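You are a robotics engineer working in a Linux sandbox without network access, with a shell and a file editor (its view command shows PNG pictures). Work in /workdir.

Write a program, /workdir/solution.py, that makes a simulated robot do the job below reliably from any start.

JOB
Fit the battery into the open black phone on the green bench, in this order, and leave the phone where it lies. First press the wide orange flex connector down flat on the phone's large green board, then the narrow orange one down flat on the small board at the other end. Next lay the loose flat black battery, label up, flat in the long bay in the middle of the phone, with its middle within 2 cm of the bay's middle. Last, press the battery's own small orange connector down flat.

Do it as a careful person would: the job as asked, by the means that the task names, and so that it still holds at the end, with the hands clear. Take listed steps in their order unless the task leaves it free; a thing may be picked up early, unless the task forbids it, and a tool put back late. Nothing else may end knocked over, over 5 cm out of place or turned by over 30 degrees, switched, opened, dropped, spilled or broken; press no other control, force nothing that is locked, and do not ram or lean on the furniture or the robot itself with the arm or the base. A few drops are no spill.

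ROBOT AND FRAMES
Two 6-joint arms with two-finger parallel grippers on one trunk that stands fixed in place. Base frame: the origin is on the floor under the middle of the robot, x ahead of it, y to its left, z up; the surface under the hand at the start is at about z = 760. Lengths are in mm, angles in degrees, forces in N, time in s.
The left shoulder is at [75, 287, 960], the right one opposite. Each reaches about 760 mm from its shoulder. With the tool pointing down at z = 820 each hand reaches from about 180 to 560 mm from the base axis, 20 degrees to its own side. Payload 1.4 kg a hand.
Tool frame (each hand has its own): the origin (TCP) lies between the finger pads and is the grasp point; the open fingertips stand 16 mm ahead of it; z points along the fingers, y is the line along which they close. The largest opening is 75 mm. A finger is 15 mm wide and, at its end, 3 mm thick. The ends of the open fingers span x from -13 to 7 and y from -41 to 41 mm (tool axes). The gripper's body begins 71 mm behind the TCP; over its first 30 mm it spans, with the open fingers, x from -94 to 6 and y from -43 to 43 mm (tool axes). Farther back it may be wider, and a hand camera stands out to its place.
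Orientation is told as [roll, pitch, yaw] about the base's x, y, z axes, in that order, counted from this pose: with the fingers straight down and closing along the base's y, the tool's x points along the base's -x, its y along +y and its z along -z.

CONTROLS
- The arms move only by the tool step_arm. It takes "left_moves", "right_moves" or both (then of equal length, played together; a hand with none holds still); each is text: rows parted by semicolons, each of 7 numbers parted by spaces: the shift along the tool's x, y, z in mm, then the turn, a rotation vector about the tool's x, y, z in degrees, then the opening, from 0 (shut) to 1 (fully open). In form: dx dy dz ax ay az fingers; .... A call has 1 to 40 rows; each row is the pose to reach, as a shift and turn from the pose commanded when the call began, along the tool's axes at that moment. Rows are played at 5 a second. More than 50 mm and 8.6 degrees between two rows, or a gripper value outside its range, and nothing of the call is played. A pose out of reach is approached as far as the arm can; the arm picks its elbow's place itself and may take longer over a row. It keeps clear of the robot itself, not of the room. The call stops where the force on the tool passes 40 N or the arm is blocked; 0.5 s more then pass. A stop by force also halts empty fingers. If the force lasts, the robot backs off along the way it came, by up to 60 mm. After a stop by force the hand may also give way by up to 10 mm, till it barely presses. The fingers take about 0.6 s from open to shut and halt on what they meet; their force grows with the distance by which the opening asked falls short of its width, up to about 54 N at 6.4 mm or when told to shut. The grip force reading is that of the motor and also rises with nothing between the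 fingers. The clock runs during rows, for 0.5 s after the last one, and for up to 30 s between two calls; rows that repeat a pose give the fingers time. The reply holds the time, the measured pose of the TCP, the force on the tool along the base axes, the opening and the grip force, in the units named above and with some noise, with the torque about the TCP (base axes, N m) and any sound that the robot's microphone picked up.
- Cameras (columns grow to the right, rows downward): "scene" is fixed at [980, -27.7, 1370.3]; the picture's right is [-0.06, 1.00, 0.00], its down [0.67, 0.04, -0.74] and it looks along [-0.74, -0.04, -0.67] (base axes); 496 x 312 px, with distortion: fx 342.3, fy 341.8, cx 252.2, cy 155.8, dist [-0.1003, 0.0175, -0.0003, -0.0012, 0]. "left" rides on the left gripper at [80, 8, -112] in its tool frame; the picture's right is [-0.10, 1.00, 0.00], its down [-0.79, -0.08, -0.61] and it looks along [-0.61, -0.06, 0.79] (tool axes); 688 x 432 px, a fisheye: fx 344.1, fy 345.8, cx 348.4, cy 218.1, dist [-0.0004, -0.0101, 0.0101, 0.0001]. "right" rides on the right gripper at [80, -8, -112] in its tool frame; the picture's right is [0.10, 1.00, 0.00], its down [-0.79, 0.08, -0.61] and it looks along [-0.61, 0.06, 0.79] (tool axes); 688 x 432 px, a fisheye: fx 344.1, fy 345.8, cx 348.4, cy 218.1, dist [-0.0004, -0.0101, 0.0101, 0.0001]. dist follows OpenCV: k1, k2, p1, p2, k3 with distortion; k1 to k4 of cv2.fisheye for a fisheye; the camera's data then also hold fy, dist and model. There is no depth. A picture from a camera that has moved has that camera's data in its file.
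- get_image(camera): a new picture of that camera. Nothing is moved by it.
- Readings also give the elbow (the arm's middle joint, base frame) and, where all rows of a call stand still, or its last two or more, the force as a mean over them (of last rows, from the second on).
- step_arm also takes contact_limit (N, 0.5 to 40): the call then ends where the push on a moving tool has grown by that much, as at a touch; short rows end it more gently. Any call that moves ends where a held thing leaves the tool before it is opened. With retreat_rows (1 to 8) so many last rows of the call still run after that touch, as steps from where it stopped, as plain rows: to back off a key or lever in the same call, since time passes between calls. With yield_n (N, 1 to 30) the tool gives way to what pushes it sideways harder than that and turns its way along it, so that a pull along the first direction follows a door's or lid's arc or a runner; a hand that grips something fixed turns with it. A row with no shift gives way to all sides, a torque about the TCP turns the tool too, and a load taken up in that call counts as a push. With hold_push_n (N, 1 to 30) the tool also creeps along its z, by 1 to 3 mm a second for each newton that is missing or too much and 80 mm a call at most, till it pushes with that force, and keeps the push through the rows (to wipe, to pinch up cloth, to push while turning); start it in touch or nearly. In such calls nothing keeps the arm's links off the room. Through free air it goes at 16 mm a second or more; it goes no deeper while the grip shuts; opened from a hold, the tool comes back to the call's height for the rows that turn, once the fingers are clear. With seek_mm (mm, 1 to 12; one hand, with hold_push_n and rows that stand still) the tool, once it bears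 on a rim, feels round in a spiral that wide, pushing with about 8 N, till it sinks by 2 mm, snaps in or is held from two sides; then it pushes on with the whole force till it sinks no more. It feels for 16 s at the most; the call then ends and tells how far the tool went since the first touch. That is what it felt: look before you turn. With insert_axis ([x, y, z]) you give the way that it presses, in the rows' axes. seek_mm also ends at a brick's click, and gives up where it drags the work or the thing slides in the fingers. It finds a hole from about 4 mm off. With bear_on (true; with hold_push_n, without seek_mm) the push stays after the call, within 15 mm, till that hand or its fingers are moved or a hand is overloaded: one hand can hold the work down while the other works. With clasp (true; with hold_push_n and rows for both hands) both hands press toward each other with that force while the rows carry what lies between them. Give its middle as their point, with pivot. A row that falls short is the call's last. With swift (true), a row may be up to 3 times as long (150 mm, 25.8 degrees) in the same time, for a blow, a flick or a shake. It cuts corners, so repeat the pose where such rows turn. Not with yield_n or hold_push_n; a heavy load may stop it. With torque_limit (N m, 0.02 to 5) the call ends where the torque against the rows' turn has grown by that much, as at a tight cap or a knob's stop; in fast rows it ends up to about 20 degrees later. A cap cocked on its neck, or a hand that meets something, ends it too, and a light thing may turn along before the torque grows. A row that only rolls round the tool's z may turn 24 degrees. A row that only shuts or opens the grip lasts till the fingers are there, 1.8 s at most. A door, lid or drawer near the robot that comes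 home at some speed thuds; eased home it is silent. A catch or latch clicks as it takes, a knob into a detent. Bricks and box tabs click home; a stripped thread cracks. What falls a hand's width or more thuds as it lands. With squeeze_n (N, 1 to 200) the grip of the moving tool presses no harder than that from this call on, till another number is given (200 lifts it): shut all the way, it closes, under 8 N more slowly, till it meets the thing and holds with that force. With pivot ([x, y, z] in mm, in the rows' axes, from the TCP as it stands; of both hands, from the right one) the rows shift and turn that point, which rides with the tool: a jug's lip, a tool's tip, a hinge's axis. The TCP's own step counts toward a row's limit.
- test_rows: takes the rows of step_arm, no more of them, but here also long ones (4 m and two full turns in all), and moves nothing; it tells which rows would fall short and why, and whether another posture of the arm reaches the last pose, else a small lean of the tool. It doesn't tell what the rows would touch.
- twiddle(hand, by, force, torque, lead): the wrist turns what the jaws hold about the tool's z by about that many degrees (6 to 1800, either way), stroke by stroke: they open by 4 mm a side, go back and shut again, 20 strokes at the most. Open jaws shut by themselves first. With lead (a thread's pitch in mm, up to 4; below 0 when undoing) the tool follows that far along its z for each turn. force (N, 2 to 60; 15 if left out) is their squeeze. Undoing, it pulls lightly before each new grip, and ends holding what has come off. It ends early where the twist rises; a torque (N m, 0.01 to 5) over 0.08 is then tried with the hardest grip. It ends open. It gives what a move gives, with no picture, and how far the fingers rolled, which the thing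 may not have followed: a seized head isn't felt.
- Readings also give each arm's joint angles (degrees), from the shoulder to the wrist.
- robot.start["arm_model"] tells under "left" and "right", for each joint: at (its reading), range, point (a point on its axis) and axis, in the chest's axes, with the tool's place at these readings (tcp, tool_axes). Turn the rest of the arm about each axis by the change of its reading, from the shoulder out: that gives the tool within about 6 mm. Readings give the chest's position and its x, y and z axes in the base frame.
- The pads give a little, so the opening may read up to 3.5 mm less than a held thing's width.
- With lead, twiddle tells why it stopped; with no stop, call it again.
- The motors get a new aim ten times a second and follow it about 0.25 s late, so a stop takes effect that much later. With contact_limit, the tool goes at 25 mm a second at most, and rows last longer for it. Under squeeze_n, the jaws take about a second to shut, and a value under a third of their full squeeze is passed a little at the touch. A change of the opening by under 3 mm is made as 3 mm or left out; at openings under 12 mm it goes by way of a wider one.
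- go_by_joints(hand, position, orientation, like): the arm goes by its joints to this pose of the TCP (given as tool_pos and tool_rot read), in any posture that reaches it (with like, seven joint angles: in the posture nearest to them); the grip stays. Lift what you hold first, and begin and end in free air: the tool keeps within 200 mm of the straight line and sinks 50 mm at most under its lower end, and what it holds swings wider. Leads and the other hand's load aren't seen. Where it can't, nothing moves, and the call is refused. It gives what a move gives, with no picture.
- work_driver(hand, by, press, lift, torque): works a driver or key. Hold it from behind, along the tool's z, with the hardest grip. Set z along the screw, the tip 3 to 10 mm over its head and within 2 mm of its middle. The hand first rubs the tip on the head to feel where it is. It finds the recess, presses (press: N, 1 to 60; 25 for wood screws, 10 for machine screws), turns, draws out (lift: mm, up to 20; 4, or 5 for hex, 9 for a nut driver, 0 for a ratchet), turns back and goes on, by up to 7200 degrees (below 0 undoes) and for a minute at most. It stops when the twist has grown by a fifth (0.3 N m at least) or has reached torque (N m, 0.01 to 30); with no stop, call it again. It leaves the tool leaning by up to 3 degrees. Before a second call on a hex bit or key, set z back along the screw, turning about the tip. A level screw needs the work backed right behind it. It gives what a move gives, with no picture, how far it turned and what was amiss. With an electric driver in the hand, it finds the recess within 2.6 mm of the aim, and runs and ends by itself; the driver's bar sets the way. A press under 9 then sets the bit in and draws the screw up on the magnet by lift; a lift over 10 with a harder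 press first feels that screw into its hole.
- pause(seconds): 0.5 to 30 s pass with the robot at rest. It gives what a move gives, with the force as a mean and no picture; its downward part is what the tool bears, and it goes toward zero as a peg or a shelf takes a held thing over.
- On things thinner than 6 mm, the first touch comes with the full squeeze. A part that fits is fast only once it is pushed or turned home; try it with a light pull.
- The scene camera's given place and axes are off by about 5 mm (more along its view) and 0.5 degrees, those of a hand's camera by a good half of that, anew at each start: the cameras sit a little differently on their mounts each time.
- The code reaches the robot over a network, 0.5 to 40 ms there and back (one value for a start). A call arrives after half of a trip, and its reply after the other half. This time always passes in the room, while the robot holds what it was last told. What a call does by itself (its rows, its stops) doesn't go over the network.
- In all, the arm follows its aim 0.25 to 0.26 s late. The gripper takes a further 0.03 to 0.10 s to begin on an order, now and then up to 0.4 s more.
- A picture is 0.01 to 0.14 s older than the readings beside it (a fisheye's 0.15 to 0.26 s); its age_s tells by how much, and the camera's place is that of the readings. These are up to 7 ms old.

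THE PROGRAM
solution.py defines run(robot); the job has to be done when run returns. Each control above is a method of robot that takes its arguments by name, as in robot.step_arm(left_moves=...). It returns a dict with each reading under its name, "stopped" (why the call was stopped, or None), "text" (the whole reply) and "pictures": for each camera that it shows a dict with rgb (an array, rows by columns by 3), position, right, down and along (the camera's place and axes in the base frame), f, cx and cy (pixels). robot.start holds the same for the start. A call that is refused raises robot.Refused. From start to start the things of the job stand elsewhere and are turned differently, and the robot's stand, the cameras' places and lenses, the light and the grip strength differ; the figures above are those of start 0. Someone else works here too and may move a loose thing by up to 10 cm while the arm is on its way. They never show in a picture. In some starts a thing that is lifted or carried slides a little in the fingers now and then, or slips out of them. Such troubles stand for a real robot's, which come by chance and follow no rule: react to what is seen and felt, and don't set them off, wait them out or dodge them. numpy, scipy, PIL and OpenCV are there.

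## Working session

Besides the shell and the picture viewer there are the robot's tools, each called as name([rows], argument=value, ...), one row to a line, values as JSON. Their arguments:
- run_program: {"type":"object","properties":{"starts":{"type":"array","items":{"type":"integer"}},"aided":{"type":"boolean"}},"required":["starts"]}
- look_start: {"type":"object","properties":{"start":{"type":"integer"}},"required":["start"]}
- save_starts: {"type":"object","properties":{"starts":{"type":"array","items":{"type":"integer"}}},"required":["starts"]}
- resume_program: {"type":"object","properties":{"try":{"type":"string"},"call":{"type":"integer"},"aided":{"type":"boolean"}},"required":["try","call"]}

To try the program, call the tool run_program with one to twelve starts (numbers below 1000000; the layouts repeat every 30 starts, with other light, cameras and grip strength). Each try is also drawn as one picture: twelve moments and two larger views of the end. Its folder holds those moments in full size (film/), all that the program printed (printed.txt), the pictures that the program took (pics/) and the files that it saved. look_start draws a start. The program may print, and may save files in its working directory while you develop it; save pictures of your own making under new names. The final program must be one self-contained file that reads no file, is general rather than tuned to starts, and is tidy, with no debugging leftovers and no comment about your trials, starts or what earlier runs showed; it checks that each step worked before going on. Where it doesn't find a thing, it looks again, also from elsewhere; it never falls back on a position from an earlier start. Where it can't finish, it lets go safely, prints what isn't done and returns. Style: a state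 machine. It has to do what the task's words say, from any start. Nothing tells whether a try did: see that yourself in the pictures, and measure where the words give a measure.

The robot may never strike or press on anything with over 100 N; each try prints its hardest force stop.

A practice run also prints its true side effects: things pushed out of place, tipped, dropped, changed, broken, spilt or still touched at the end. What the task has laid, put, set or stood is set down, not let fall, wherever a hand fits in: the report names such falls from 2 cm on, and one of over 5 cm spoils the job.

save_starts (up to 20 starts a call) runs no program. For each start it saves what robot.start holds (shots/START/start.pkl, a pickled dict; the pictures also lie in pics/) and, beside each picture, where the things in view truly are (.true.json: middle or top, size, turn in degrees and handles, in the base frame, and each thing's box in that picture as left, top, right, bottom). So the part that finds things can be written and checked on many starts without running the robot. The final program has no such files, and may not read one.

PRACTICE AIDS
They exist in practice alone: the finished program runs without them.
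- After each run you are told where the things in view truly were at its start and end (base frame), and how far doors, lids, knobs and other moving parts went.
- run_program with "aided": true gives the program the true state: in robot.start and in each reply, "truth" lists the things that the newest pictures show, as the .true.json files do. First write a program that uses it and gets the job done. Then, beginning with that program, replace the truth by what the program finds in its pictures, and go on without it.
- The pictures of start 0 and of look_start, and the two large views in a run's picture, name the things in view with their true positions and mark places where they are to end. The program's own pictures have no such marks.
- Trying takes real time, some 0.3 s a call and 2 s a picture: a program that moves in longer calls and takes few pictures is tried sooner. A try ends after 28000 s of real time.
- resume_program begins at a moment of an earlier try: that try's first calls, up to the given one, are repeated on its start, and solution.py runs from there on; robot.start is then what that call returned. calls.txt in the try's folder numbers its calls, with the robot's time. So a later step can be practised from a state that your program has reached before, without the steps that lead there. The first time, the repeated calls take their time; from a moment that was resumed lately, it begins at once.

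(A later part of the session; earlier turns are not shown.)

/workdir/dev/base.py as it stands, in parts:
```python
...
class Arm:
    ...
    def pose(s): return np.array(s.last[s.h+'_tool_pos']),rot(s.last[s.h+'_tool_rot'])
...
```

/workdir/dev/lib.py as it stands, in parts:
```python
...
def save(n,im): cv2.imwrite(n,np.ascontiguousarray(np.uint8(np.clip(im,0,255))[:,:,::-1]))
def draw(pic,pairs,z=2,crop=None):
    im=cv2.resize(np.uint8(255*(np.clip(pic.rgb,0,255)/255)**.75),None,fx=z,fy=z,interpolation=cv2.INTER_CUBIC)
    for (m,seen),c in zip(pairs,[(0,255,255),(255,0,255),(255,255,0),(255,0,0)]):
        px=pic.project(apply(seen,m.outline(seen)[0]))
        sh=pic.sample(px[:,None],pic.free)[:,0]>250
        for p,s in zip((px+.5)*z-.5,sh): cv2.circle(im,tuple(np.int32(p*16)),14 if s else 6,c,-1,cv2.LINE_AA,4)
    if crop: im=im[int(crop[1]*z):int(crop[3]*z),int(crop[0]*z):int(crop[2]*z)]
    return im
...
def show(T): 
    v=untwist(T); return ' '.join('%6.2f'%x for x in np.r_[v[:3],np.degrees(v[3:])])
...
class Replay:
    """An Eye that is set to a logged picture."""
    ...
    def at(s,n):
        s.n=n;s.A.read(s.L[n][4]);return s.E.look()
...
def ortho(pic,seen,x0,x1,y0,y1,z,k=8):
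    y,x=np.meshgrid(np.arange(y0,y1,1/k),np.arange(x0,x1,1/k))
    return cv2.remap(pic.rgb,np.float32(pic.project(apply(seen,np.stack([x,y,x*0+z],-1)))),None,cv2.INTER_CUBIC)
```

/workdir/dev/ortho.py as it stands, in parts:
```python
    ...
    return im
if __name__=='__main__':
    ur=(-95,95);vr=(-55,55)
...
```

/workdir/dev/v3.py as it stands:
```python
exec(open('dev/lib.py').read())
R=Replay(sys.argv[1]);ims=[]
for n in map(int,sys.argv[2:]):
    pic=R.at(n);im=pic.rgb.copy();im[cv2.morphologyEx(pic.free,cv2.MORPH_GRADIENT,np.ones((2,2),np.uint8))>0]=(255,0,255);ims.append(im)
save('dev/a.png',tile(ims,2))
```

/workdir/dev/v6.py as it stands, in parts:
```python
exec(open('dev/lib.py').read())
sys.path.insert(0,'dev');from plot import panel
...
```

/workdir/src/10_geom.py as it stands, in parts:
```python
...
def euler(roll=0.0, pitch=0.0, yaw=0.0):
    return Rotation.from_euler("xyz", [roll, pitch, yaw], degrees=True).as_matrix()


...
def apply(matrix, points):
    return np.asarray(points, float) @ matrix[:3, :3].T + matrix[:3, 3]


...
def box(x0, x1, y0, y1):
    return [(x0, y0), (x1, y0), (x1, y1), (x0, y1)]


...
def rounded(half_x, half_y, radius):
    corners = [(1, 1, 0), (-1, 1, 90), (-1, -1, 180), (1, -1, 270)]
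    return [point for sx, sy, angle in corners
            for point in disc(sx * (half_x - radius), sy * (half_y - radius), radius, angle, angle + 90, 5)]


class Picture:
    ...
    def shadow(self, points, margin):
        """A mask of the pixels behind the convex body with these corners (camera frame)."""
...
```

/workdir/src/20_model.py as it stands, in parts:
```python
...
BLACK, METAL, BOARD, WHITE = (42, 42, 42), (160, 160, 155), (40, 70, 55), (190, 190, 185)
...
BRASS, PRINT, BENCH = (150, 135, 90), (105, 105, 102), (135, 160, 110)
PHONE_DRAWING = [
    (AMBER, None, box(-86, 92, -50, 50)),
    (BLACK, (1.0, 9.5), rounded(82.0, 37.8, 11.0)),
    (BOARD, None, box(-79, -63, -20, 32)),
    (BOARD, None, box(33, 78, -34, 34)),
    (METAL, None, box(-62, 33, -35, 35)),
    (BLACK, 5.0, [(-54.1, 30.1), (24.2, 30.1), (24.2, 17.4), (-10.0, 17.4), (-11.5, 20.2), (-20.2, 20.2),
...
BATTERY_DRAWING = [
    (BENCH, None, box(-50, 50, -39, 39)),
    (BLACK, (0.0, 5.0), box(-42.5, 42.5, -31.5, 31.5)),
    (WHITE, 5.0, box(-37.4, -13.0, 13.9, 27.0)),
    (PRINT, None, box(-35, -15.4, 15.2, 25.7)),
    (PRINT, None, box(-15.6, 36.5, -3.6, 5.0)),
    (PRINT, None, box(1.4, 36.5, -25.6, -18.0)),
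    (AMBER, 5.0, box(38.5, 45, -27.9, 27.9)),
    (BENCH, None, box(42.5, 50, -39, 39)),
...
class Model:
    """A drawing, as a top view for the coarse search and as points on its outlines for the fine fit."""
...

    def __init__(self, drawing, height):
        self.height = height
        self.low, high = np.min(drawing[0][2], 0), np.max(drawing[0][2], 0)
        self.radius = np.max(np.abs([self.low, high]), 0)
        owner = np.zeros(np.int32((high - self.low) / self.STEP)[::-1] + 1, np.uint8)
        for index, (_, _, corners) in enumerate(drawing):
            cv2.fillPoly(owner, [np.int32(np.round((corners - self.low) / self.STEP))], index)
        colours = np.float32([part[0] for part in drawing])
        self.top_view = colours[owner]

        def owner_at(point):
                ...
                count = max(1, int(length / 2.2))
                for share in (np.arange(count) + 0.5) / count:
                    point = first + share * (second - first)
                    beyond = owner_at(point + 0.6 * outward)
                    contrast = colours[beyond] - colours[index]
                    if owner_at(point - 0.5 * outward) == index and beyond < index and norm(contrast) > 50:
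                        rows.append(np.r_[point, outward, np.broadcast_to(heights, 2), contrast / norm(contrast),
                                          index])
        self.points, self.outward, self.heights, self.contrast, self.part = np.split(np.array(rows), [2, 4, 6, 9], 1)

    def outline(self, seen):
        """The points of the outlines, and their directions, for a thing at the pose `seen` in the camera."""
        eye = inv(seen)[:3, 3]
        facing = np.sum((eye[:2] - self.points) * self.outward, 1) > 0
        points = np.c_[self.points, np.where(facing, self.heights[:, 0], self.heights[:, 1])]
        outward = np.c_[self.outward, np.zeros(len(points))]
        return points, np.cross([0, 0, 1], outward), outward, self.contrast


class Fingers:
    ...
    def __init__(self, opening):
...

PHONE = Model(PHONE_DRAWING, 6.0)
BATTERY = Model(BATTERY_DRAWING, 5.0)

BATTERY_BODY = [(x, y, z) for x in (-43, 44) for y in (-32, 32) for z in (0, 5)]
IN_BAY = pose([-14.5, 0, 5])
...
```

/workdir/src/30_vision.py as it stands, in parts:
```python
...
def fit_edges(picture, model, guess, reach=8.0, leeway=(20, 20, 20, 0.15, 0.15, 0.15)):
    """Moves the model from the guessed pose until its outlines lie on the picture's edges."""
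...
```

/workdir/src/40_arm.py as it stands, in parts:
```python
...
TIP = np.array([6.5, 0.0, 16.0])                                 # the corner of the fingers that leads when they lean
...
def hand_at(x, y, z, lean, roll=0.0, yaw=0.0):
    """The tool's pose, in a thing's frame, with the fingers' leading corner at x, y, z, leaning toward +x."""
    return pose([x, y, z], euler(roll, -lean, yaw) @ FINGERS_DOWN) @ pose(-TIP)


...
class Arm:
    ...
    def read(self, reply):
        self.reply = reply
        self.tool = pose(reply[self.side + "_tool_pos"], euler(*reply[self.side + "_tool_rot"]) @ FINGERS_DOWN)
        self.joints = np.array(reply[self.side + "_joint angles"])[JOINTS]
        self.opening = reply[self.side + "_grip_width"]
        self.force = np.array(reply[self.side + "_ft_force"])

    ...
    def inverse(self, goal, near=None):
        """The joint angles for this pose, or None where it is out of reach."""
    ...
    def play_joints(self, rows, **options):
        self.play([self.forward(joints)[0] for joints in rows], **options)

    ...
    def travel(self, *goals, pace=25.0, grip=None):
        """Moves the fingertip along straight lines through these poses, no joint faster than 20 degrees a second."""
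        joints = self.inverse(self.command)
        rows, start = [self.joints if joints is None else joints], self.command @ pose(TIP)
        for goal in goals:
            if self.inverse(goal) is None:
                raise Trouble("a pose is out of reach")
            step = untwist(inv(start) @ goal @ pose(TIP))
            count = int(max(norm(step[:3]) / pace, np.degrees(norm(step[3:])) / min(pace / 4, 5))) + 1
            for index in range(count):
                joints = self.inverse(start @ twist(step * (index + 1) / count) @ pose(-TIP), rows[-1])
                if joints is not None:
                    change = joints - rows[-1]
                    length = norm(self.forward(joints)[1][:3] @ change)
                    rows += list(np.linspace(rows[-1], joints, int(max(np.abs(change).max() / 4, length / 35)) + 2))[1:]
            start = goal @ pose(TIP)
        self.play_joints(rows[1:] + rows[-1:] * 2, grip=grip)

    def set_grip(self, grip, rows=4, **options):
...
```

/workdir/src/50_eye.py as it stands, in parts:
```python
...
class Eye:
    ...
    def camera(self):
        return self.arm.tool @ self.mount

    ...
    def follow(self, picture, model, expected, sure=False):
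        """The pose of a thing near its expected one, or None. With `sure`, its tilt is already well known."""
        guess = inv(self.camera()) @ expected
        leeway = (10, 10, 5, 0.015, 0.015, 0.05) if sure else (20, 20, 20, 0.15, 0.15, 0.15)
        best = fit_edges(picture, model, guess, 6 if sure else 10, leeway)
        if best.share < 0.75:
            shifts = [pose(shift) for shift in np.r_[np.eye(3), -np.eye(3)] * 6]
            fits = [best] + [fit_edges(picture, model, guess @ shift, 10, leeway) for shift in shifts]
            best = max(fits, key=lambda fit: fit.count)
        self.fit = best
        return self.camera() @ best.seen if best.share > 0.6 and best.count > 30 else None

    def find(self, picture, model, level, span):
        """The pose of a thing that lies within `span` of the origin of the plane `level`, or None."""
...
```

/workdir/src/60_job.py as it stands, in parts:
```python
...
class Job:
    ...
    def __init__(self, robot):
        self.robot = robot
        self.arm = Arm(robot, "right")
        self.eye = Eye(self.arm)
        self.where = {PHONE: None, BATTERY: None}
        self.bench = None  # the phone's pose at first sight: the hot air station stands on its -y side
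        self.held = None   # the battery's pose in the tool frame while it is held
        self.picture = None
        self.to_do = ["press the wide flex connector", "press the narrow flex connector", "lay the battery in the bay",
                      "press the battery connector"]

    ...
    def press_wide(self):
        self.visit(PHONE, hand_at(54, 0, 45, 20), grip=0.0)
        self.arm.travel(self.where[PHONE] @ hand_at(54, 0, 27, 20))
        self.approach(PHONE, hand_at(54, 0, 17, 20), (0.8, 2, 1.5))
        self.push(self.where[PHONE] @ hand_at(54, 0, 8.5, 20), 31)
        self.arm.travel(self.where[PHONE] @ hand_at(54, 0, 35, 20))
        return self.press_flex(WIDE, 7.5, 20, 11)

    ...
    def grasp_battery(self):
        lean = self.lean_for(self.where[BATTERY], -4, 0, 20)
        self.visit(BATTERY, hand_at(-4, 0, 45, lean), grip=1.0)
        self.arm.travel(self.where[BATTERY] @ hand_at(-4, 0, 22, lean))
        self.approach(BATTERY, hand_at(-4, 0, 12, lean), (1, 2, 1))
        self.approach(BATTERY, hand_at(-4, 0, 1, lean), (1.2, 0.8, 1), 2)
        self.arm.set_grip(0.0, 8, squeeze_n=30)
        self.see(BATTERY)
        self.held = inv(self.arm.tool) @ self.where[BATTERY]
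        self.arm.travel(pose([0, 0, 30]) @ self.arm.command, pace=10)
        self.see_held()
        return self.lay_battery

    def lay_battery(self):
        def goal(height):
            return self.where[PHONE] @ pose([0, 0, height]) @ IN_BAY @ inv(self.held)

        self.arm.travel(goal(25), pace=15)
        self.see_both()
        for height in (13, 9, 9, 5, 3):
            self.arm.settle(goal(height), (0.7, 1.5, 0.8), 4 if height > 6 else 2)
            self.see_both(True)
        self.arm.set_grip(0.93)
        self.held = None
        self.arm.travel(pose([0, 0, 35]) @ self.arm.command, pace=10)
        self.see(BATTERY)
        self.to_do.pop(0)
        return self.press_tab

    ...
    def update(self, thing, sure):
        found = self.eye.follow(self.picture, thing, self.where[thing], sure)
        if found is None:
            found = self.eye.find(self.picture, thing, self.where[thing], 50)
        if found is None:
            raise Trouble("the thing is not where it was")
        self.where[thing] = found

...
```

```bash
cd /workdir; cat $(ls -d runs/* | tail -1)/trace.txt
```

```text
0 == make_room 24.1 | 22.0 | - | 437,-25,766 y-136 t0 | 531,91,762 y-135 t0 open 75.0
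3 == find_phone 24.1 | 22.0 | - | 437,-25,766 y-136 t0 | 531,91,762 y-135 t0 open 75.0
  calibrate True [  75.7   -7.4 -104.9]
  8 find P 436.4 -33.0 756.5 -1.3 2.5 45.8 sh 0.86 n 549
8 == press_wide 24.1 | 22.0 | 55.0 | 437,-25,766 y-136 t0 | 531,91,762 y-135 t0 open 75.0
  10 P tip [49.5 -0.2 45.6] lean [  0.2 -19.9  -0.5] sh 0.80 n 278 
  14 P tip [53.6  0.1 16.1] lean [  0.6 -19.4  -0.3] sh 0.82 n 293 
   [20] heard snap [1.5, 1.8, 12.7]
  24 P tip [37.9  1.5 37.1] lean [  0.2 -19.1  -0.2] sh 0.79 n 324 
  angle wide flex connector 31.0 24.0 | 22.0 | 55.0 | 438,-25,766 y-136 t0 | 531,91,762 y-135 t0
  28 P tip [38.  -2.7 17.7] lean [ -0.8 -19.2  -0.1] sh 0.82 n 338 
  32 P tip [38.  -0.5 17.3] lean [ -0.2 -19.3   0.4] sh 0.83 n 339 
  41 P tip [35.2 -0.7 32.1] lean [ -0.1 -18.9   0.1] sh 0.84 n 353 
  angle wide flex connector 2.0 1.3 | 21.9 | 55.0 | 438,-25,766 y-136 t0 | 531,91,762 y-135 t0
41 == press_narrow 1.3 | 21.9 | 55.0 | 438,-25,766 y-136 t0 | 531,91,762 y-135 t0 open 0.0
  43 P tip [-66.  -10.9  43.1] lean [  0.1 -15.   -0.2] sh 0.88 n 317 
  angle narrow flex connector 19.0 1.3 | 21.9 | 55.0 | 438,-25,766 y-136 t0 | 531,91,762 y-135 t0
  48 P tip [-69.  -11.2  18.9] lean [ -1.3 -14.5   0.2] sh 0.82 n 212 
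  50 P tip [-66.7 -10.6  18.9] lean [ -1.2 -14.9   0.4] sh 0.84 n 225 
   [54] heard thud [-0.8, -0.2, 8.7]
  58 P tip [-69.7 -10.1  34.4] lean [  1.2 -13.9  -0.2] sh 0.85 n 271 
  angle narrow flex connector 3.0 1.3 | 1.4 | 55.0 | 438,-24,766 y-136 t0 | 531,91,762 y-135 t0
58 == find_battery 1.3 | 1.4 | 55.0 | 438,-24,766 y-136 t0 | 531,91,762 y-135 t0 open 0.0
  60 find B 532.1 86.5 752.3 -2.0 1.5 46.8 sh 0.96 n 156
60 == grasp_battery 1.3 | 1.4 | 55.0 | 438,-24,766 y-136 t0 | 531,91,762 y-135 t0 open 75.0
  62 B tip [-8.5 -1.  47.6] lean [ -0.3 -34.    0.2] sh 0.96 n 156 
  68 B tip [-5.5  1.5  9.5] lean [  0.8 -33.9  -0.2] sh 0.93 n 152 
  70 B tip [-4.5  1.2  9.6] lean [  0.5 -34.2  -0.1] sh 0.91 n 149 
  75 B tip [-3.7 -1.3 10.1] lean [ -0.1 -34.5  -0.3] sh 0.93 n 152 
  79 B tip [-4.1  0.2 11.2] lean [  0.4 -34.4  -0.1] sh 0.94 n 154 
  83 B tip [-4.6  0.6  1.7] lean [  0.4 -35.   -0.1] sh 0.91 n 149 
  85 B tip [-4.7 -0.4  2.2] lean [ -0.1 -35.   -0.1] sh 0.92 n 150 
  87 B tip [-4.7  0.   2.4] lean [ -0.1 -35.   -0.1] sh 0.92 n 127 
  89 B tip [-4.5  0.   2.4] lean [ -0.1 -34.9  -0.1] sh 0.79 n 109 
89 == lay_battery 1.3 | 1.4 | 55.0 | 438,-24,766 y-136 t0 | 525,85,769 y-135 t2 open 61.9
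  91 B tip [-1.4  0.6  1.1] lean [  0.8 -35.6  -0.8] sh 0.73 n 97 
  91 find P None
91 == recover 1.3 | 1.4 | 55.0 | 438,-24,766 y-136 t0 | 419,-37,788 y-136 t2 open 61.9
91 == withdraw 1.3 | 1.4 | 55.0 | 438,-24,766 y-136 t0 | 419,-37,788 y-136 t2 open 61.9
end 92 1.3 | 1.4 | 54.9 | 438,-24,766 y-136 t0 | 417,-38,824 y-136 t2 ['lay the battery in the bay', 'press the battery connector']
```

```bash
cd /workdir; rm -f dev/a.png; python3 dev/v3.py 015 83 87 89 91
```

```text
(no output)
```

View /workdir/dev/a.png

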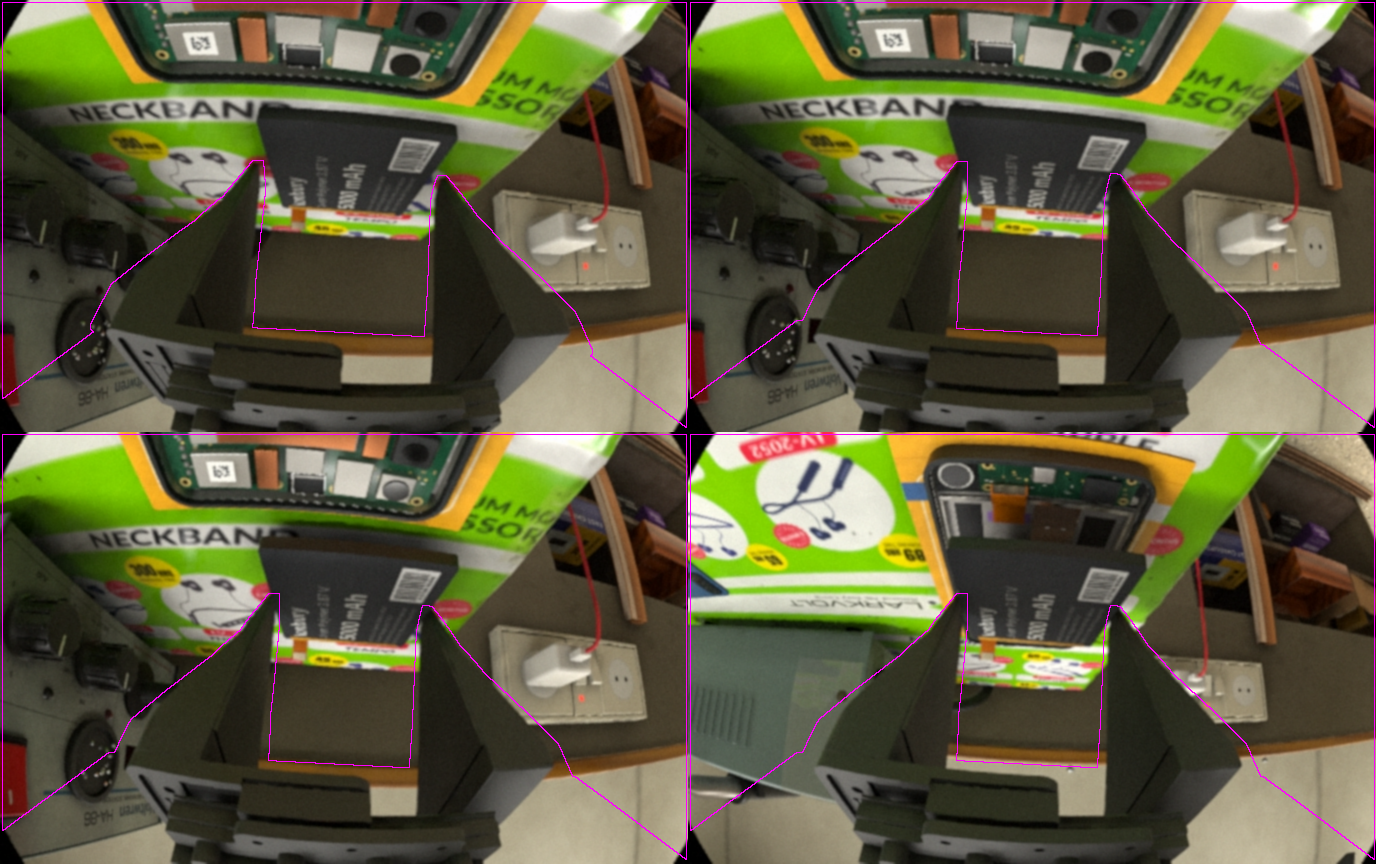

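```bash
cd /workdir; cat > dev/v7.py <<'E'
exec(open('dev/lib.py').read())
R=Replay('015');E=R.E;ph=pose([440,-30,755],euler(yaw=45))
pic=R.at(58);ph=E.find(pic,PHONE,ph,40);print(show(ph))
pic=R.at(62);b=E.find(pic,BATTERY,pose([532,86,752],euler(yaw=46)),40)
for n in(68,83,87): pic=R.at(n);b=E.follow(pic,BATTERY,b)
held=inv(R.A.tool)@b;pic=R.at(91);sb=inv(E.mount)@held
pic.free&=~pic.shadow(apply(sb,BATTERY_BODY),2)
g=inv(E.camera())@ph;fs=[]
for d in product([-10,0,10],[-6,0,6],[-8,0,8]):
    f=fit_edges(pic,PHONE,g@pose(d),10,(20,20,20,.05,.05,.05));fs.append(f)
fs.sort(key=lambda f:-f.count)
for f in fs[:6]: print(show(inv(g)@f.seen),f.share,f.count)
f=fs[0];print(show(inv(f.seen)@sb))
a=draw(pic,[(PHONE,f.seen),(PHONE,g)],4,(200,0,520,160));pic.free[:]=255;c=draw(pic,[(BATTERY,sb)],4,(200,80,520,230))
save('dev/a.png',np.vstack([a,c]))
E
rm -f dev/a.png; python3 dev/v7.py
```

```text
437.72 -29.93 754.67  -1.43   2.27  45.50
  3.67  -2.79  -2.01   0.50  -0.29  -0.60 0.6740331491712708 122
  2.62  -2.80  -4.01  -0.07   2.01  -0.67 0.7212121212121212 119
 -7.65  -2.61  -2.36  -0.68   0.29  -0.63 0.514792899408284 87
 10.54  -5.22  -7.54  -1.69  -2.34  -1.03 0.4 76
  2.15  -2.47  -0.61   0.91   0.37   0.72 0.359375 69
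-10.13  -7.82   8.76   1.85  -0.63  -0.26 0.265625 68
-22.37   5.02  25.18  -0.45   1.88   0.59
```

View /workdir/dev/a.png

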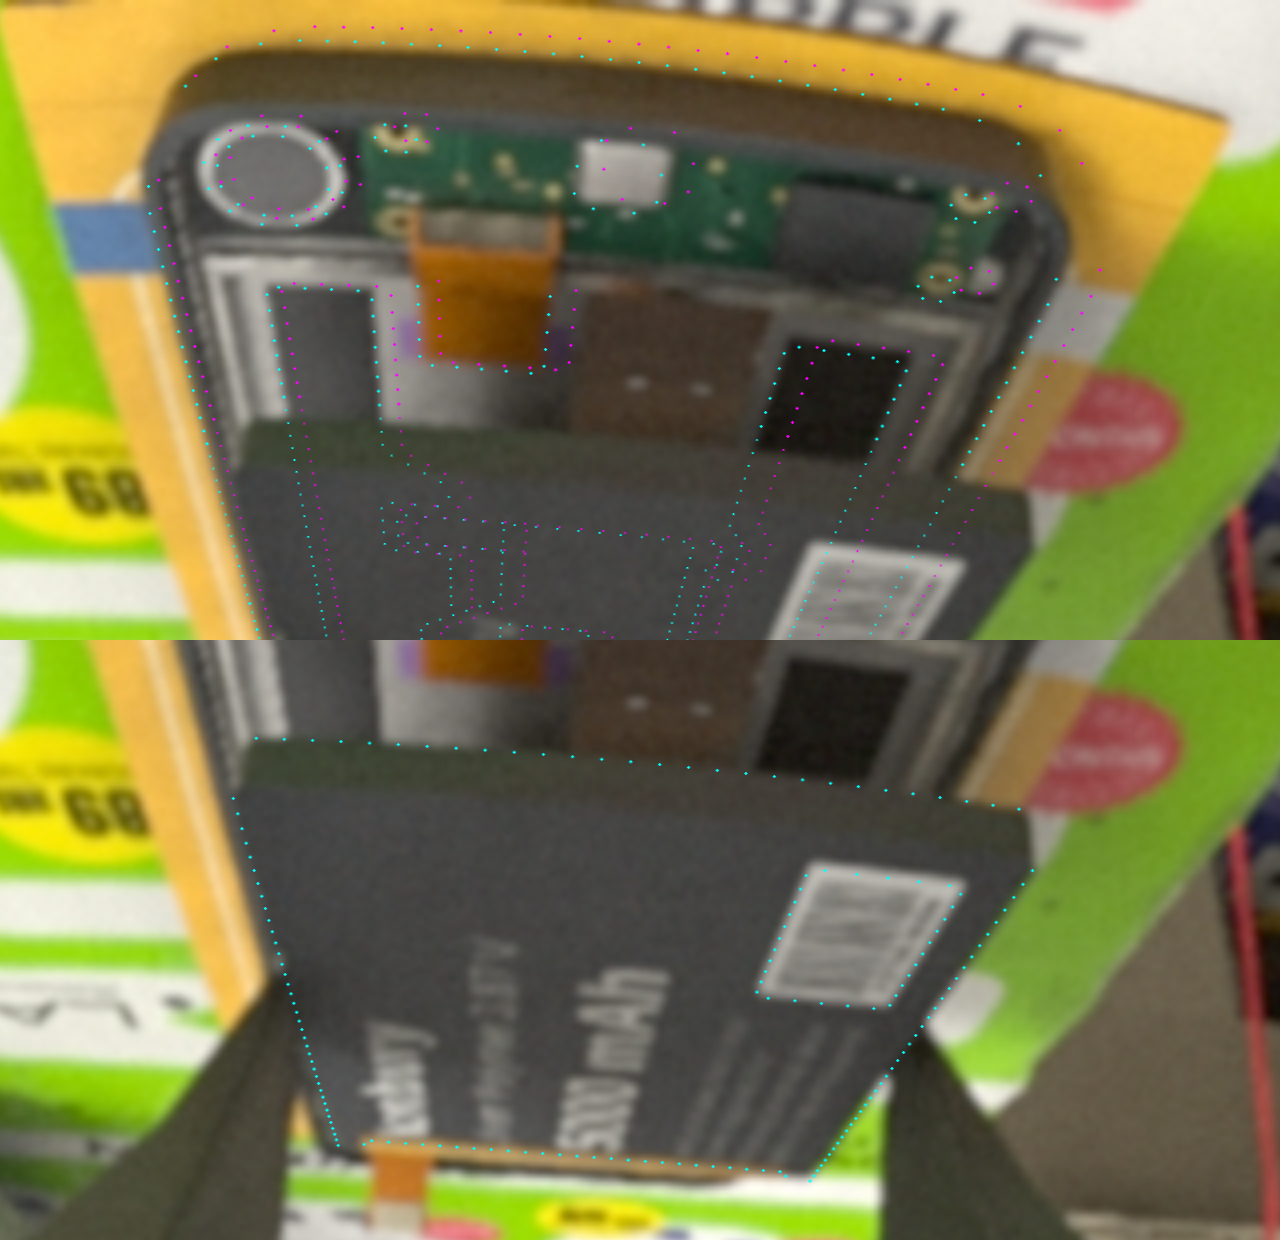

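```bash
cd /workdir; cat > dev/v8.py <<'E'
exec(open('dev/lib.py').read())
def grid(im,x0,y0,k,x1,y1):
    im=np.ascontiguousarray(np.uint8(255*(np.clip(im,0,255)/255)**.7))
    for x in range(int(np.ceil(x0/5)*5),int(x1),5): cv2.line(im,(0,int((x-x0)*k)),(10,int((x-x0)*k)),(255,0,255),1);cv2.putText(im,str(x),(12,int((x-x0)*k)+4),0,.35,(255,0,255))
    for y in range(int(np.ceil(y0/5)*5),int(y1),5): cv2.line(im,(int((y-y0)*k),0),(int((y-y0)*k),10),(255,0,255),1);cv2.putText(im,str(y),(int((y-y0)*k)-8,22),0,.35,(255,0,255))
    return im
if __name__=='__main__':
    R=Replay('015');E=R.E
    pic=R.at(62);b=E.find(pic,BATTERY,pose([532,86,752],euler(yaw=46)),40);a=grid(ortho(pic,E.fit.seen,-46,46,-35,35,5,8),-46,-35,8,46,35)
    R=Replay('011');E=R.E;ims=[]
    for n in(51,58):
        pic=R.at(n);E.find(pic,PHONE,pose([440,-30,755],euler(yaw=45)),40);ims.append(grid(ortho(pic,E.fit.seen,-86,-49.2,-42,42,7,10),-86,-42,10,-49,42))
    c=np.vstack(ims);h=min(len(a),len(c));save('dev/a.png',np.hstack([a[:h],c[:h]]))
E
rm -f dev/a.png; python3 dev/v8.py
```

```text
(no output)
```

View /workdir/dev/a.png

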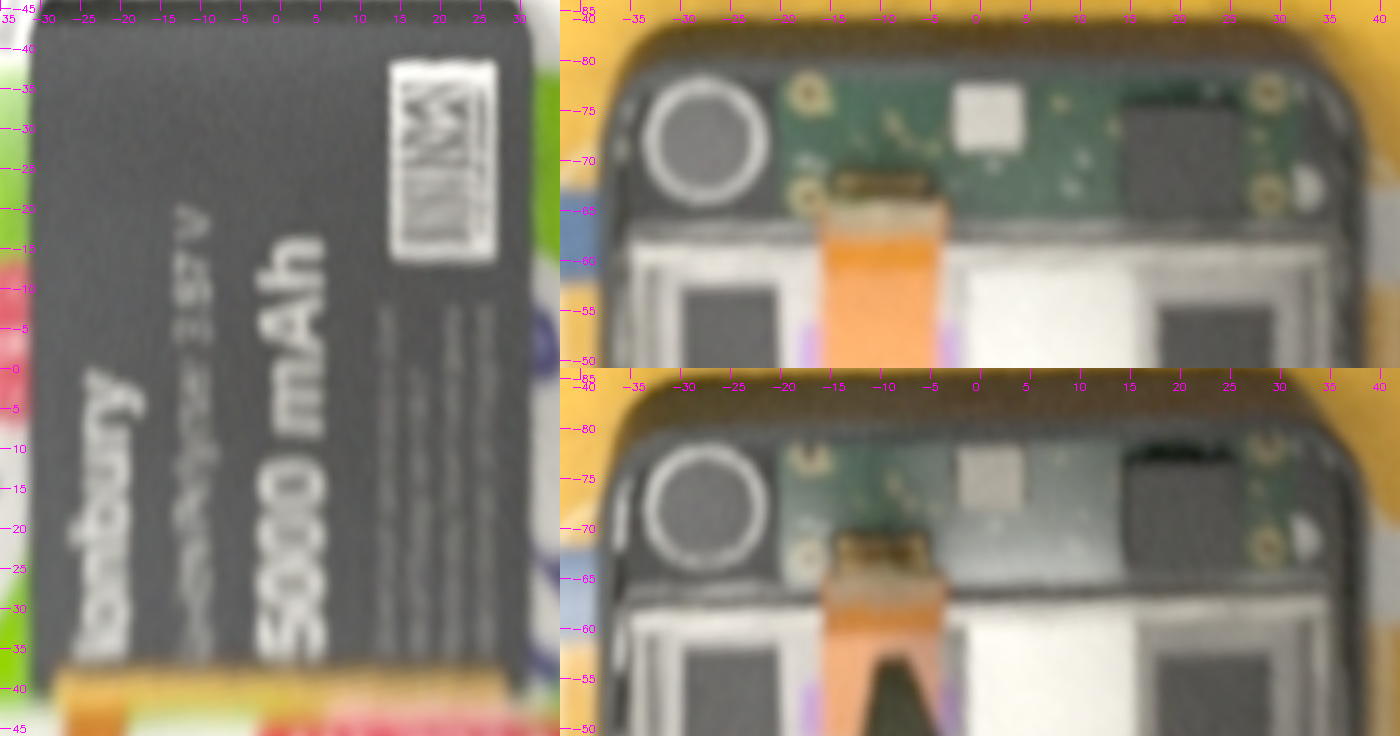

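```bash
cd /workdir; python3 - <<'E'
s=open('src/20_model.py').read()
s=s.replace("(BLACK, (1.0, 9.5), rounded(82.0, 37.8, 11.0))","(BLACK, (2.3, 9.5), rounded(82.0, 37.8, 11.0))")
s=s.replace("(METAL, None, box(-62, 33, -35, 35)),","(METAL, 7.0, box(-61.7, 33, -35, 35)),")
s=s.replace('''    (PRINT, None, box(-15.6, 36.5, -3.6, 5.0)),
    (PRINT, None, box(1.4, 36.5, -25.6, -18.0)),
''','''    (PRINT, 5.0, box(10.0, 36.5, -2.8, 5.5)),
    (PRINT, 5.0, box(-16.0, 8.5, -0.6, 5.5)),
    (PRINT, 5.0, box(3.0, 36.5, -24.3, -18.7)),
''')
s=s.replace('''    def __init__(self, drawing, height):
        self.height = height
''','''    def __init__(self, drawing, height, wells=()):
        self.height, self.wells = height, wells
''')
s=s.replace('''                                          index])
        self.points, self.outward, self.heights, self.contrast, self.part = np.split(np.array(rows), [2, 4, 6, 9], 1)
''','''                                          index, *first, *second])
        self.points, self.outward, self.heights, self.contrast, self.part = np.split(np.array(rows), [2, 4, 6, 9], 1)
''')
s=s.replace('''        return points, np.cross([0, 0, 1], outward), outward, self.contrast
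''','''        shown = np.ones(len(points), bool)
        for low, high, brim in self.wells:
            crossing = points + (eye - points) * (brim - points[:, 2:]) / (eye[2] - points[:, 2:])
            sunk = np.all((self.points > low) & (self.points < high), 1) & (points[:, 2] < brim)
            shown &= ~sunk | np.all((crossing[:, :2] > low) & (crossing[:, :2] < high), 1)
        self.shown = shown
        return points[shown], np.cross([0, 0, 1], outward[shown]), outward[shown], self.contrast[shown]
''')
s=s.replace("PHONE = Model(PHONE_DRAWING, 6.0)","PHONE = Model(PHONE_DRAWING, 6.0, wells=[((-79.3, -35.5), (79.3, 35.5), 9.5), ((-58.5, -33.5), (30.5, 33.5), 7.0)])")
s=s.replace("BATTERY = Model(BATTERY_DRAWING, 5.0)\n","BATTERY = Model(BATTERY_DRAWING, 5.0)\nBATTERY_FACE = Model([(BLACK, None, BATTERY_DRAWING[1][2])] + BATTERY_DRAWING[2:], 5.0)\n")
open('src/20_model.py','w').write(s)

s=open('src/40_arm.py').read()
s=s.replace('''        self.play_joints(rows[1:] + rows[-1:] * 2, grip=grip)
''','''        changes = np.diff([self.joints] + rows[1:], axis=0)
        leads = np.clip(changes / 0.15, -1, 1) * np.where(changes > 0, self.friction[1], self.friction[0])
        led = list(rows[1:] + leads)
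        self.play_joints(led + [led[-1], rows[-1]], grip=grip)
''')
s=s.replace("changes = np.diff([self.joints] + rows[1:], axis=0)","changes = np.diff(rows, axis=0)")
s=s.replace('''        joints = self.inverse(self.command)
        rows, start = [self.joints if joints is None else joints], self.command @ pose(TIP)
''','''        rows, start = [self.joints], self.tool @ pose(TIP)
''')
open('src/40_arm.py','w').write(s)

s=open('src/50_eye.py').read()
a=s.index('        best = fit_edges(picture, model, guess, 6');b=s.index('        self.fit = best')
s=s[:a]+'''        best = fit_edges(picture, model, guess, 6 if sure else 10, leeway)
        if best.share < 0.78:
            shifts = [pose(shift) for shift in product((-7, 0, 7), (-4, 0, 4), (-4, 4))]
            fits = [best] + [fit_edges(picture, model, guess @ shift, 10, leeway) for shift in shifts]
            best = max(fits, key=lambda fit: fit.count)
'''+s[b:]
s=s.replace("else (20, 20, 20, 0.15, 0.15, 0.15)","else (20, 20, 20, 0.06, 0.06, 0.1)").replace("best.share > 0.6 and best.count > 30","best.share > 0.55 and best.count > 30")
open('src/50_eye.py','w').write(s)

s=open('src/60_job.py').read()
s=s.replace('''        found = self.eye.follow(self.picture, thing, self.where[thing], sure)
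        if found is None:
            found = self.eye.find(self.picture, thing, self.where[thing], 50)
''','''        model = BATTERY_FACE if thing is BATTERY and self.over_phone else thing
        found = self.eye.follow(self.picture, model, self.where[thing], sure)
        if found is None:
            found = self.eye.find(self.picture, model, self.where[thing], 50)
''').replace("        self.picture = None\n","        self.picture = None\n        self.over_phone = False\n")
s=s.replace('''        self.arm.travel(goal(25), pace=15)
''','''        self.arm.travel(goal(22), pace=15)
        self.over_phone = True
''').replace("pose([0, 0, 30]) @ self.arm.command, pace=10)","pose([0, 0, 27]) @ self.arm.tool, pace=10)").replace("pose([0, 0, 35]) @ self.arm.command, pace=10)","pose([0, 0, 35]) @ self.arm.tool, pace=10)")
s=s.replace("hand_at(54, 0, 8.5, 20), 31)","hand_at(54, 0, 8.5, 20), 27)")
open('src/60_job.py','w').write(s)
E
dev/build.sh dev/log.py; cat > dev/v9.py <<'E'
exec(open('dev/lib.py').read())
R=Replay('015');E=R.E;ph=pose([440,-30,755],euler(yaw=45))
pic=R.at(58);ph=E.find(pic,PHONE,ph,40);print(show(ph),E.fit.share,E.fit.count)
pic=R.at(62);b=E.find(pic,BATTERY,pose([532,86,752],euler(yaw=46)),40)
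for n in(68,83,87):
    pic=R.at(n);b=E.follow(pic,BATTERY,b);print(show(b),E.fit.share,E.fit.count);c=E.follow(pic,BATTERY_FACE,b);print('   face',show(inv(b)@c),E.fit.share,E.fit.count,E.fit.spread)
held=inv(R.A.tool)@b;pic=R.at(91);b=R.A.tool@held;c=E.follow(pic,BATTERY_FACE,b,True);print('   face',show(inv(b)@c),E.fit.share,E.fit.count)
pic.free&=~pic.shadow(apply(E.fit.seen,BATTERY_BODY),2);t=time.time();p=E.follow(pic,PHONE,ph);print(show(inv(ph)@p),E.fit.share,E.fit.count,show(inv(p)@c),time.time()-t)
E
python3 dev/v9.py
```

```text
437.80 -29.78 754.60  -1.46   2.33  45.53 0.9436274509803921 385
536.14  88.82 753.87  -1.90   1.55  46.39 0.9090909090909091 230
   face  -0.95  -0.10   0.26  -0.12  -0.23  -0.02 0.8859060402684564 132 [0.41 0.06 0.22 0.   0.   0.  ]
537.01  88.44 754.22  -1.91   1.49  46.20 0.8893280632411067 225
   face  -1.10  -0.10   0.30  -0.16  -0.22   0.00 0.9060402684563759 135 [0.41 0.06 0.19 0.   0.   0.  ]
537.30  88.14 754.00  -1.85   1.53  46.25 0.8854625550660793 201
   face  -0.78  -0.03   0.09   0.08  -0.36  -0.08 0.87248322147651 130 [0.39 0.05 0.18 0.   0.   0.  ]
   face  -1.09  -0.06   0.08   0.01  -0.03  -0.02 0.8657718120805369 129
  2.29  -2.65  -2.86  -0.65   0.70  -0.53 0.8974358974358975 175 -22.85   4.16  25.93   0.85   0.81   0.31 0.007004737854003906
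```

run_program(starts=[5,14], aided=true)

```text
start 5: the program ran to its end; ended at 159 s after 129 calls; force stops 0; side effects: none; picture: runs/016_start5/film.png
truly, at the start (base frame, mm): wide flex connector middle [394.0, -71.0, 770.0], turned to 24.1 degrees (shut 0.0, open 100.0); narrow flex connector middle [326.0, -148.0, 770.0], turned to 22.0 degrees (shut 0.0, open 100.0); phone battery middle [462.0, 33.0, 762.0], turned -135.0 degrees; open black phone middle [367.0, -96.0, 766.0], turned -136.0 degrees; battery connector middle [512.0, 51.0, 769.0], turned to 55.0 degrees (shut 0.0, open 100.0); front camera module middle [332.0, -189.0, 762.0], turned -135.0 degrees; station power switch middle [521.0, -96.0, 859.0], turned to -11.0 degrees (shut -11.0, open 11.0); charging board middle [311.0, -141.0, 767.0], turned -136.0 degrees; packed screen guard middle [369.0, -94.0, 761.0], turned -136.0 degrees; air dial middle [513.0, -92.0, 800.0], turned to 135.0 degrees (shut 0.0, open 270.0); main board middle [407.0, -57.0, 768.0], turned -138.0 degrees; insulating tape roll middle [270.0, -296.0, 768.0], turned -135.0 degrees; pry stick middle [273.0, -332.0, 762.0], turned -29.0 degrees; heat dial middle [548.0, -57.0, 800.0], turned to 135.0 degrees (shut 0.0, open 270.0); back cover middle [520.0, -322.0, 761.0], turned -132.0 degrees; antenna lead middle [180.0, -192.0, 761.0]
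truly, at the end (base frame, mm): wide flex connector middle [396.0, -69.0, 768.0], turned to 1.4 degrees (shut 0.0, open 100.0); narrow flex connector middle [328.0, -147.0, 768.0], turned to 1.5 degrees (shut 0.0, open 100.0); phone battery middle [358.0, -105.0, 769.0], turned -136.0 degrees; open black phone middle [368.0, -95.0, 766.0], turned -136.0 degrees; battery connector middle [411.0, -86.0, 769.0], turned to -0.0 degrees (shut 0.0, open 100.0); main board middle [409.0, -56.0, 767.0], turned -138.0 degrees; station power switch middle [521.0, -96.0, 859.0], turned to -11.0 degrees (shut -11.0, open 11.0); packed screen guard middle [370.0, -93.0, 761.0], turned -136.0 degrees; air dial middle [513.0, -92.0, 800.0], turned to 135.0 degrees (shut 0.0, open 270.0); charging board middle [313.0, -139.0, 767.0], turned -136.0 degrees; heat dial middle [548.0, -57.0, 800.0], turned to 135.0 degrees (shut 0.0, open 270.0); front camera module middle [332.0, -189.0, 762.0], turned -135.0 degrees; hot air station middle [653.0, -141.0, 844.0], turned -135.0 degrees; insulating tape roll middle [270.0, -296.0, 768.0], turned -135.0 degrees; antenna lead middle [180.0, -192.0, 761.0]; back cover middle [520.0, -322.0, 761.0], turned -132.0 degrees
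truly, parts that move: wide flex connector turns from 0 (shut) to 100 (open) degrees: 24.1 at the start, 1.2 to 24.1 on the way, 1.4 at the end; narrow flex connector turns from 0 (shut) to 100 (open) degrees: 22 at the start, 0.2 to 22 on the way, 1.5 at the end; battery connector turns from 0 (shut) to 100 (open) degrees: 55 at the start, -0 to 55 on the way, -0 at the end; station power switch turns from -11 (shut) to 11 (open) degrees: -11 at the start, -11 to -11 on the way, -11 at the end; air dial turns from 0 (shut) to 270 (open) degrees: 135 at the start, 135 to 135 on the way, 135 at the end; heat dial turns from 0 (shut) to 270 (open) degrees: 135 at the start, 135 to 135 on the way, 135 at the end; spare socket switch turns from -11 (shut) to 11 (open) degrees: -11 at the start, -11 to -11 on the way, -11 at the end; charger socket switch turns from -11 (shut) to 11 (open) degrees: 11 at the start, 11 to 11 on the way, 11 at the end
The battery is fitted.

start 14: the program crashed; ended at 7 s after 4 calls; force stops 0; side effects: none; picture: runs/016_start14/film.png
truly, at the start (base frame, mm): wide flex connector middle [500.0, -36.0, 770.0], turned to 24.1 degrees (shut 0.0, open 100.0); narrow flex connector middle [432.0, -113.0, 770.0], turned to 22.0 degrees (shut 0.0, open 100.0); phone battery middle [581.0, 113.0, 762.0], turned -135.0 degrees; open black phone middle [473.0, -61.0, 766.0], turned -136.0 degrees; antenna lead middle [286.0, -157.0, 761.0]; charging board middle [417.0, -106.0, 767.0], turned -136.0 degrees; packed screen guard middle [475.0, -59.0, 761.0], turned -136.0 degrees; insulating tape roll middle [376.0, -261.0, 768.0], turned -135.0 degrees; pry stick middle [379.0, -297.0, 762.0], turned -29.0 degrees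; main board middle [513.0, -22.0, 768.0], turned -138.0 degrees; screw tray middle [303.0, -310.0, 769.0], turned -135.0 degrees; station power switch middle [627.0, -61.0, 859.0], turned to -11.0 degrees (shut -11.0, open 11.0); air dial middle [619.0, -57.0, 800.0], turned to 135.0 degrees (shut 0.0, open 270.0); cross-head precision screwdriver middle [370.0, -406.0, 767.0], turned -140.0 degrees; opening pick middle [293.0, -405.0, 761.0], turned -135.0 degrees; star precision screwdriver middle [393.0, -434.0, 767.0], turned -136.0 degrees
truly, at the end (base frame, mm): wide flex connector middle [500.0, -36.0, 770.0], turned to 24.1 degrees (shut 0.0, open 100.0); narrow flex connector middle [432.0, -113.0, 770.0], turned to 22.0 degrees (shut 0.0, open 100.0); phone battery middle [581.0, 113.0, 762.0], turned -135.0 degrees; open black phone middle [473.0, -61.0, 766.0], turned -136.0 degrees; antenna lead middle [286.0, -157.0, 761.0]; charging board middle [417.0, -106.0, 767.0], turned -136.0 degrees; insulating tape roll middle [376.0, -261.0, 768.0], turned -135.0 degrees; packed screen guard middle [475.0, -59.0, 761.0], turned -136.0 degrees; pry stick middle [379.0, -297.0, 762.0], turned -29.0 degrees; main board middle [513.0, -22.0, 768.0], turned -138.0 degrees; screw tray middle [303.0, -310.0, 769.0], turned -135.0 degrees; station power switch middle [627.0, -61.0, 859.0], turned to -11.0 degrees (shut -11.0, open 11.0); spare socket switch middle [471.0, 353.0, 739.0], turned to -11.0 degrees (shut -11.0, open 11.0); USB plug middle [481.0, 258.0, 745.0], turned -47.0 degrees; air dial middle [619.0, -57.0, 800.0], turned to 135.0 degrees (shut 0.0, open 270.0); charger socket switch middle [486.0, 337.0, 739.0], turned to 11.0 degrees (shut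 -11.0, open 11.0)
truly, parts that move: wide flex connector turns from 0 (shut) to 100 (open) degrees: 24.1 at the start, 24.1 to 24.1 on the way, 24.1 at the end; narrow flex connector turns from 0 (shut) to 100 (open) degrees: 22 at the start, 22 to 22 on the way, 22 at the end; station power switch turns from -11 (shut) to 11 (open) degrees: -11 at the start, -11 to -11 on the way, -11 at the end; air dial turns from 0 (shut) to 270 (open) degrees: 135 at the start, 135 to 135 on the way, 135 at the end; spare socket switch turns from -11 (shut) to 11 (open) degrees: -11 at the start, -11 to -11 on the way, -11 at the end; charger socket switch turns from -11 (shut) to 11 (open) degrees: 11 at the start, 11 to 11 on the way, 11 at the end
find_phone: a pose is out of reach
Traceback (most recent call last):
  File "solution.py", line 856, in run
    j=Job(Log(robot));_J.append(j);j.run();note('end',j.robot.n,j.robot.tr(),j.to_do)
                                   ~~~~~^^
  File "solution.py", line 636, in run
    self.withdraw()
    ~~~~~~~~~~~~~^^
  File "solution.py", line 839, in g
    r=f(s,*a,**k)
  File "solution.py", line 744, in withdraw
    self.arm.travel(pose([0, 0, 40]) @ self.arm.command)
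    ~~~~~~~~~~~~~~~^^^^^^^^^^^^^^^^^^^^^^^^^^^^^^^^^^^^^
  File "solution.py", line 481, in travel
    raise Trouble("a pose is out of reach")
<run_path>.Trouble: a pose is out of reach
```

```bash
cd /workdir; for d in $(ls -d runs/* | tail -2); do echo $d; sed -n '/== find_battery/,$p' $d/trace.txt; grep -E 'angle|heard' $d/trace.txt | cut -c1-60| head -8; done
```

```text
runs/016_start14
runs/016_start5
66 == find_battery 1.4 | 1.4 | 55.0 | 368,-94,766 y-136 t0 | 462,33,762 y-135 t0 open 0.0
  68 find B 468.3 32.5 756.8 -3.1 -0.7 45.2 sh 0.91 n 231
68 == grasp_battery 1.4 | 1.4 | 55.0 | 368,-94,766 y-136 t0 | 462,33,762 y-135 t0 open 74.5
  70 B tip [-4.8 -1.6 39.3] lean [ -0.3 -19.3  -0.2] sh 0.90 n 228 
  76 B tip [-5.4 -1.1  8.8] lean [ -0.  -20.1   0.3] sh 0.89 n 226 
  78 B tip [-4.9  0.  10. ] lean [  0.3 -20.3  -0.1] sh 0.90 n 228 
  81 B tip [-4.4  0.5  2.1] lean [  0.4 -21.1   0.2] sh 0.85 n 215 
  82 B tip [-4.4  0.5  2.1] lean [  0.4 -21.1   0.2] sh 0.87 n 220 
  84 B tip [-4.5  0.1  2.2] lean [  0.7 -21.1   0.2] sh 0.84 n 190 
  86 B tip [-4.5  0.1  2.2] lean [  0.6 -21.1   0.1] sh 0.80 n 179 
86 == lay_battery 1.4 | 1.4 | 55.0 | 368,-94,766 y-136 t0 | 460,32,785 y-135 t1 open 62.1
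  88 B tip [-4.2  0.1  2.3] lean [  0.7 -20.8   0.2] sh 0.85 n 126 
  88 P tip [-23.7   0.4  27.9] lean [  0.8 -20.4   0.5] sh 0.81 n 192 bay: -5.0 0.3 20.6 0.1 0.3 0.4
  92 B tip [-4.2  0.1  2.3] lean [  0.7 -20.7   0.2] sh 0.84 n 125 
  92 P tip [-19.3  -2.2  19.1] lean [  0.1 -20.9   0.3] sh 0.77 n 238 bay: -0.6 -2.3 11.8 -0.5 -0.2 -0.2
  97 B tip [-4.1  0.1  2.3] lean [  0.6 -20.7   0.3] sh 0.83 n 124 
  97 P tip [-19.6   0.4  16.3] lean [  0.6 -21.4   0.2] sh 0.76 n 227 bay: -0.9 0.3 9.1 0.0 -0.7 -0.0
  98 B tip [-4.1  0.1  2.3] lean [  0.7 -20.7   0.2] sh 0.85 n 126 
  98 P tip [-19.6   0.4  16.3] lean [  0.7 -21.4   0.2] sh 0.76 n 228 bay: -0.9 0.3 9.1 0.1 -0.7 -0.0
  101 B tip [-4.1  0.1  2.2] lean [  0.7 -20.8   0.2] sh 0.87 n 130 
  101 P tip [-19.8   0.5  11.3] lean [  0.6 -21.5   0.2] sh 0.70 n 241 bay: -1.1 0.4 4.1 -0.0 -0.7 0.0
  103 B tip [-4.1  0.1  2.2] lean [  0.7 -20.8   0.2] sh 0.85 n 126 
  103 P tip [-19.3   0.   11.3] lean [  0.5 -21.6   0.7] sh 0.73 n 240 bay: -0.6 -0.1 4.1 -0.2 -0.8 0.4
  106 B tip [-1.4 -0.3 41.1] lean [  0.1 -21.4   0.2] sh 0.87 n 130 
106 == press_tab 1.4 | 1.4 | 54.9 | 368,-95,766 y-136 t0 | 358,-105,769 y-136 t0 open 70.0
  108 B tip [ 53.3 -23.   42.9] lean [  0.3 -19.    0.3] sh 0.79 n 99 
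  angle battery connector 14.0 1.4 | 1.4 | 54.9 | 368,-95,766 y-136 t0 | 358,-105,769 y-136 t0
  112 B tip [ 47.9 -23.7  21. ] lean [ -0.6 -20.6   0.4] sh 0.78 n 111 
  116 B tip [ 47.9 -22.4  20.7] lean [ -0.3 -20.7   0.1] sh 0.77 n 110 
  118 B tip [ 47.8 -22.4  13.1] lean [ -0.2 -20.4   0.4] sh 0.80 n 117 
  120 B tip [ 51.9 -23.    8.4] lean [ -0.3 -21.    0.4] sh 0.78 n 113 
   [122] heard thud [-0.6, -0.3, -1.9]
   [126] heard thud [-3.6, -1.2, 0.5]
  128 B tip [ 55.  -19.6  42.5] lean [ -0.3 -19.8  -0. ] sh 0.78 n 94 
  angle battery connector -9.0 1.4 | 1.5 | -0.0 | 368,-95,766 y-136 t0 | 358,-105,769 y-136 t0
128 == withdraw 1.4 | 1.5 | -0.0 | 368,-95,766 y-136 t0 | 358,-105,769 y-136 t0 open 0.0
end 129 1.4 | 1.5 | -0.0 | 368,-95,766 y-136 t0 | 358,-105,769 y-136 t0 []
   [25] heard snap [-1.4, -0.4, 8.8]
  angle wide flex connector 31.0 24.0 | 22.0 | 55.0 | 367,-9
  angle wide flex connector 2.0 1.3 | 21.9 | 55.0 | 367,-95,
  angle narrow flex connector 17.0 1.3 | 21.9 | 55.0 | 367,-
  angle narrow flex connector 0.0 1.4 | 1.4 | 55.0 | 368,-94
  angle battery connector 14.0 1.4 | 1.4 | 54.9 | 368,-95,76
   [122] heard thud [-0.6, -0.3, -1.9]
   [126] heard thud [-3.6, -1.2, 0.5]
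```

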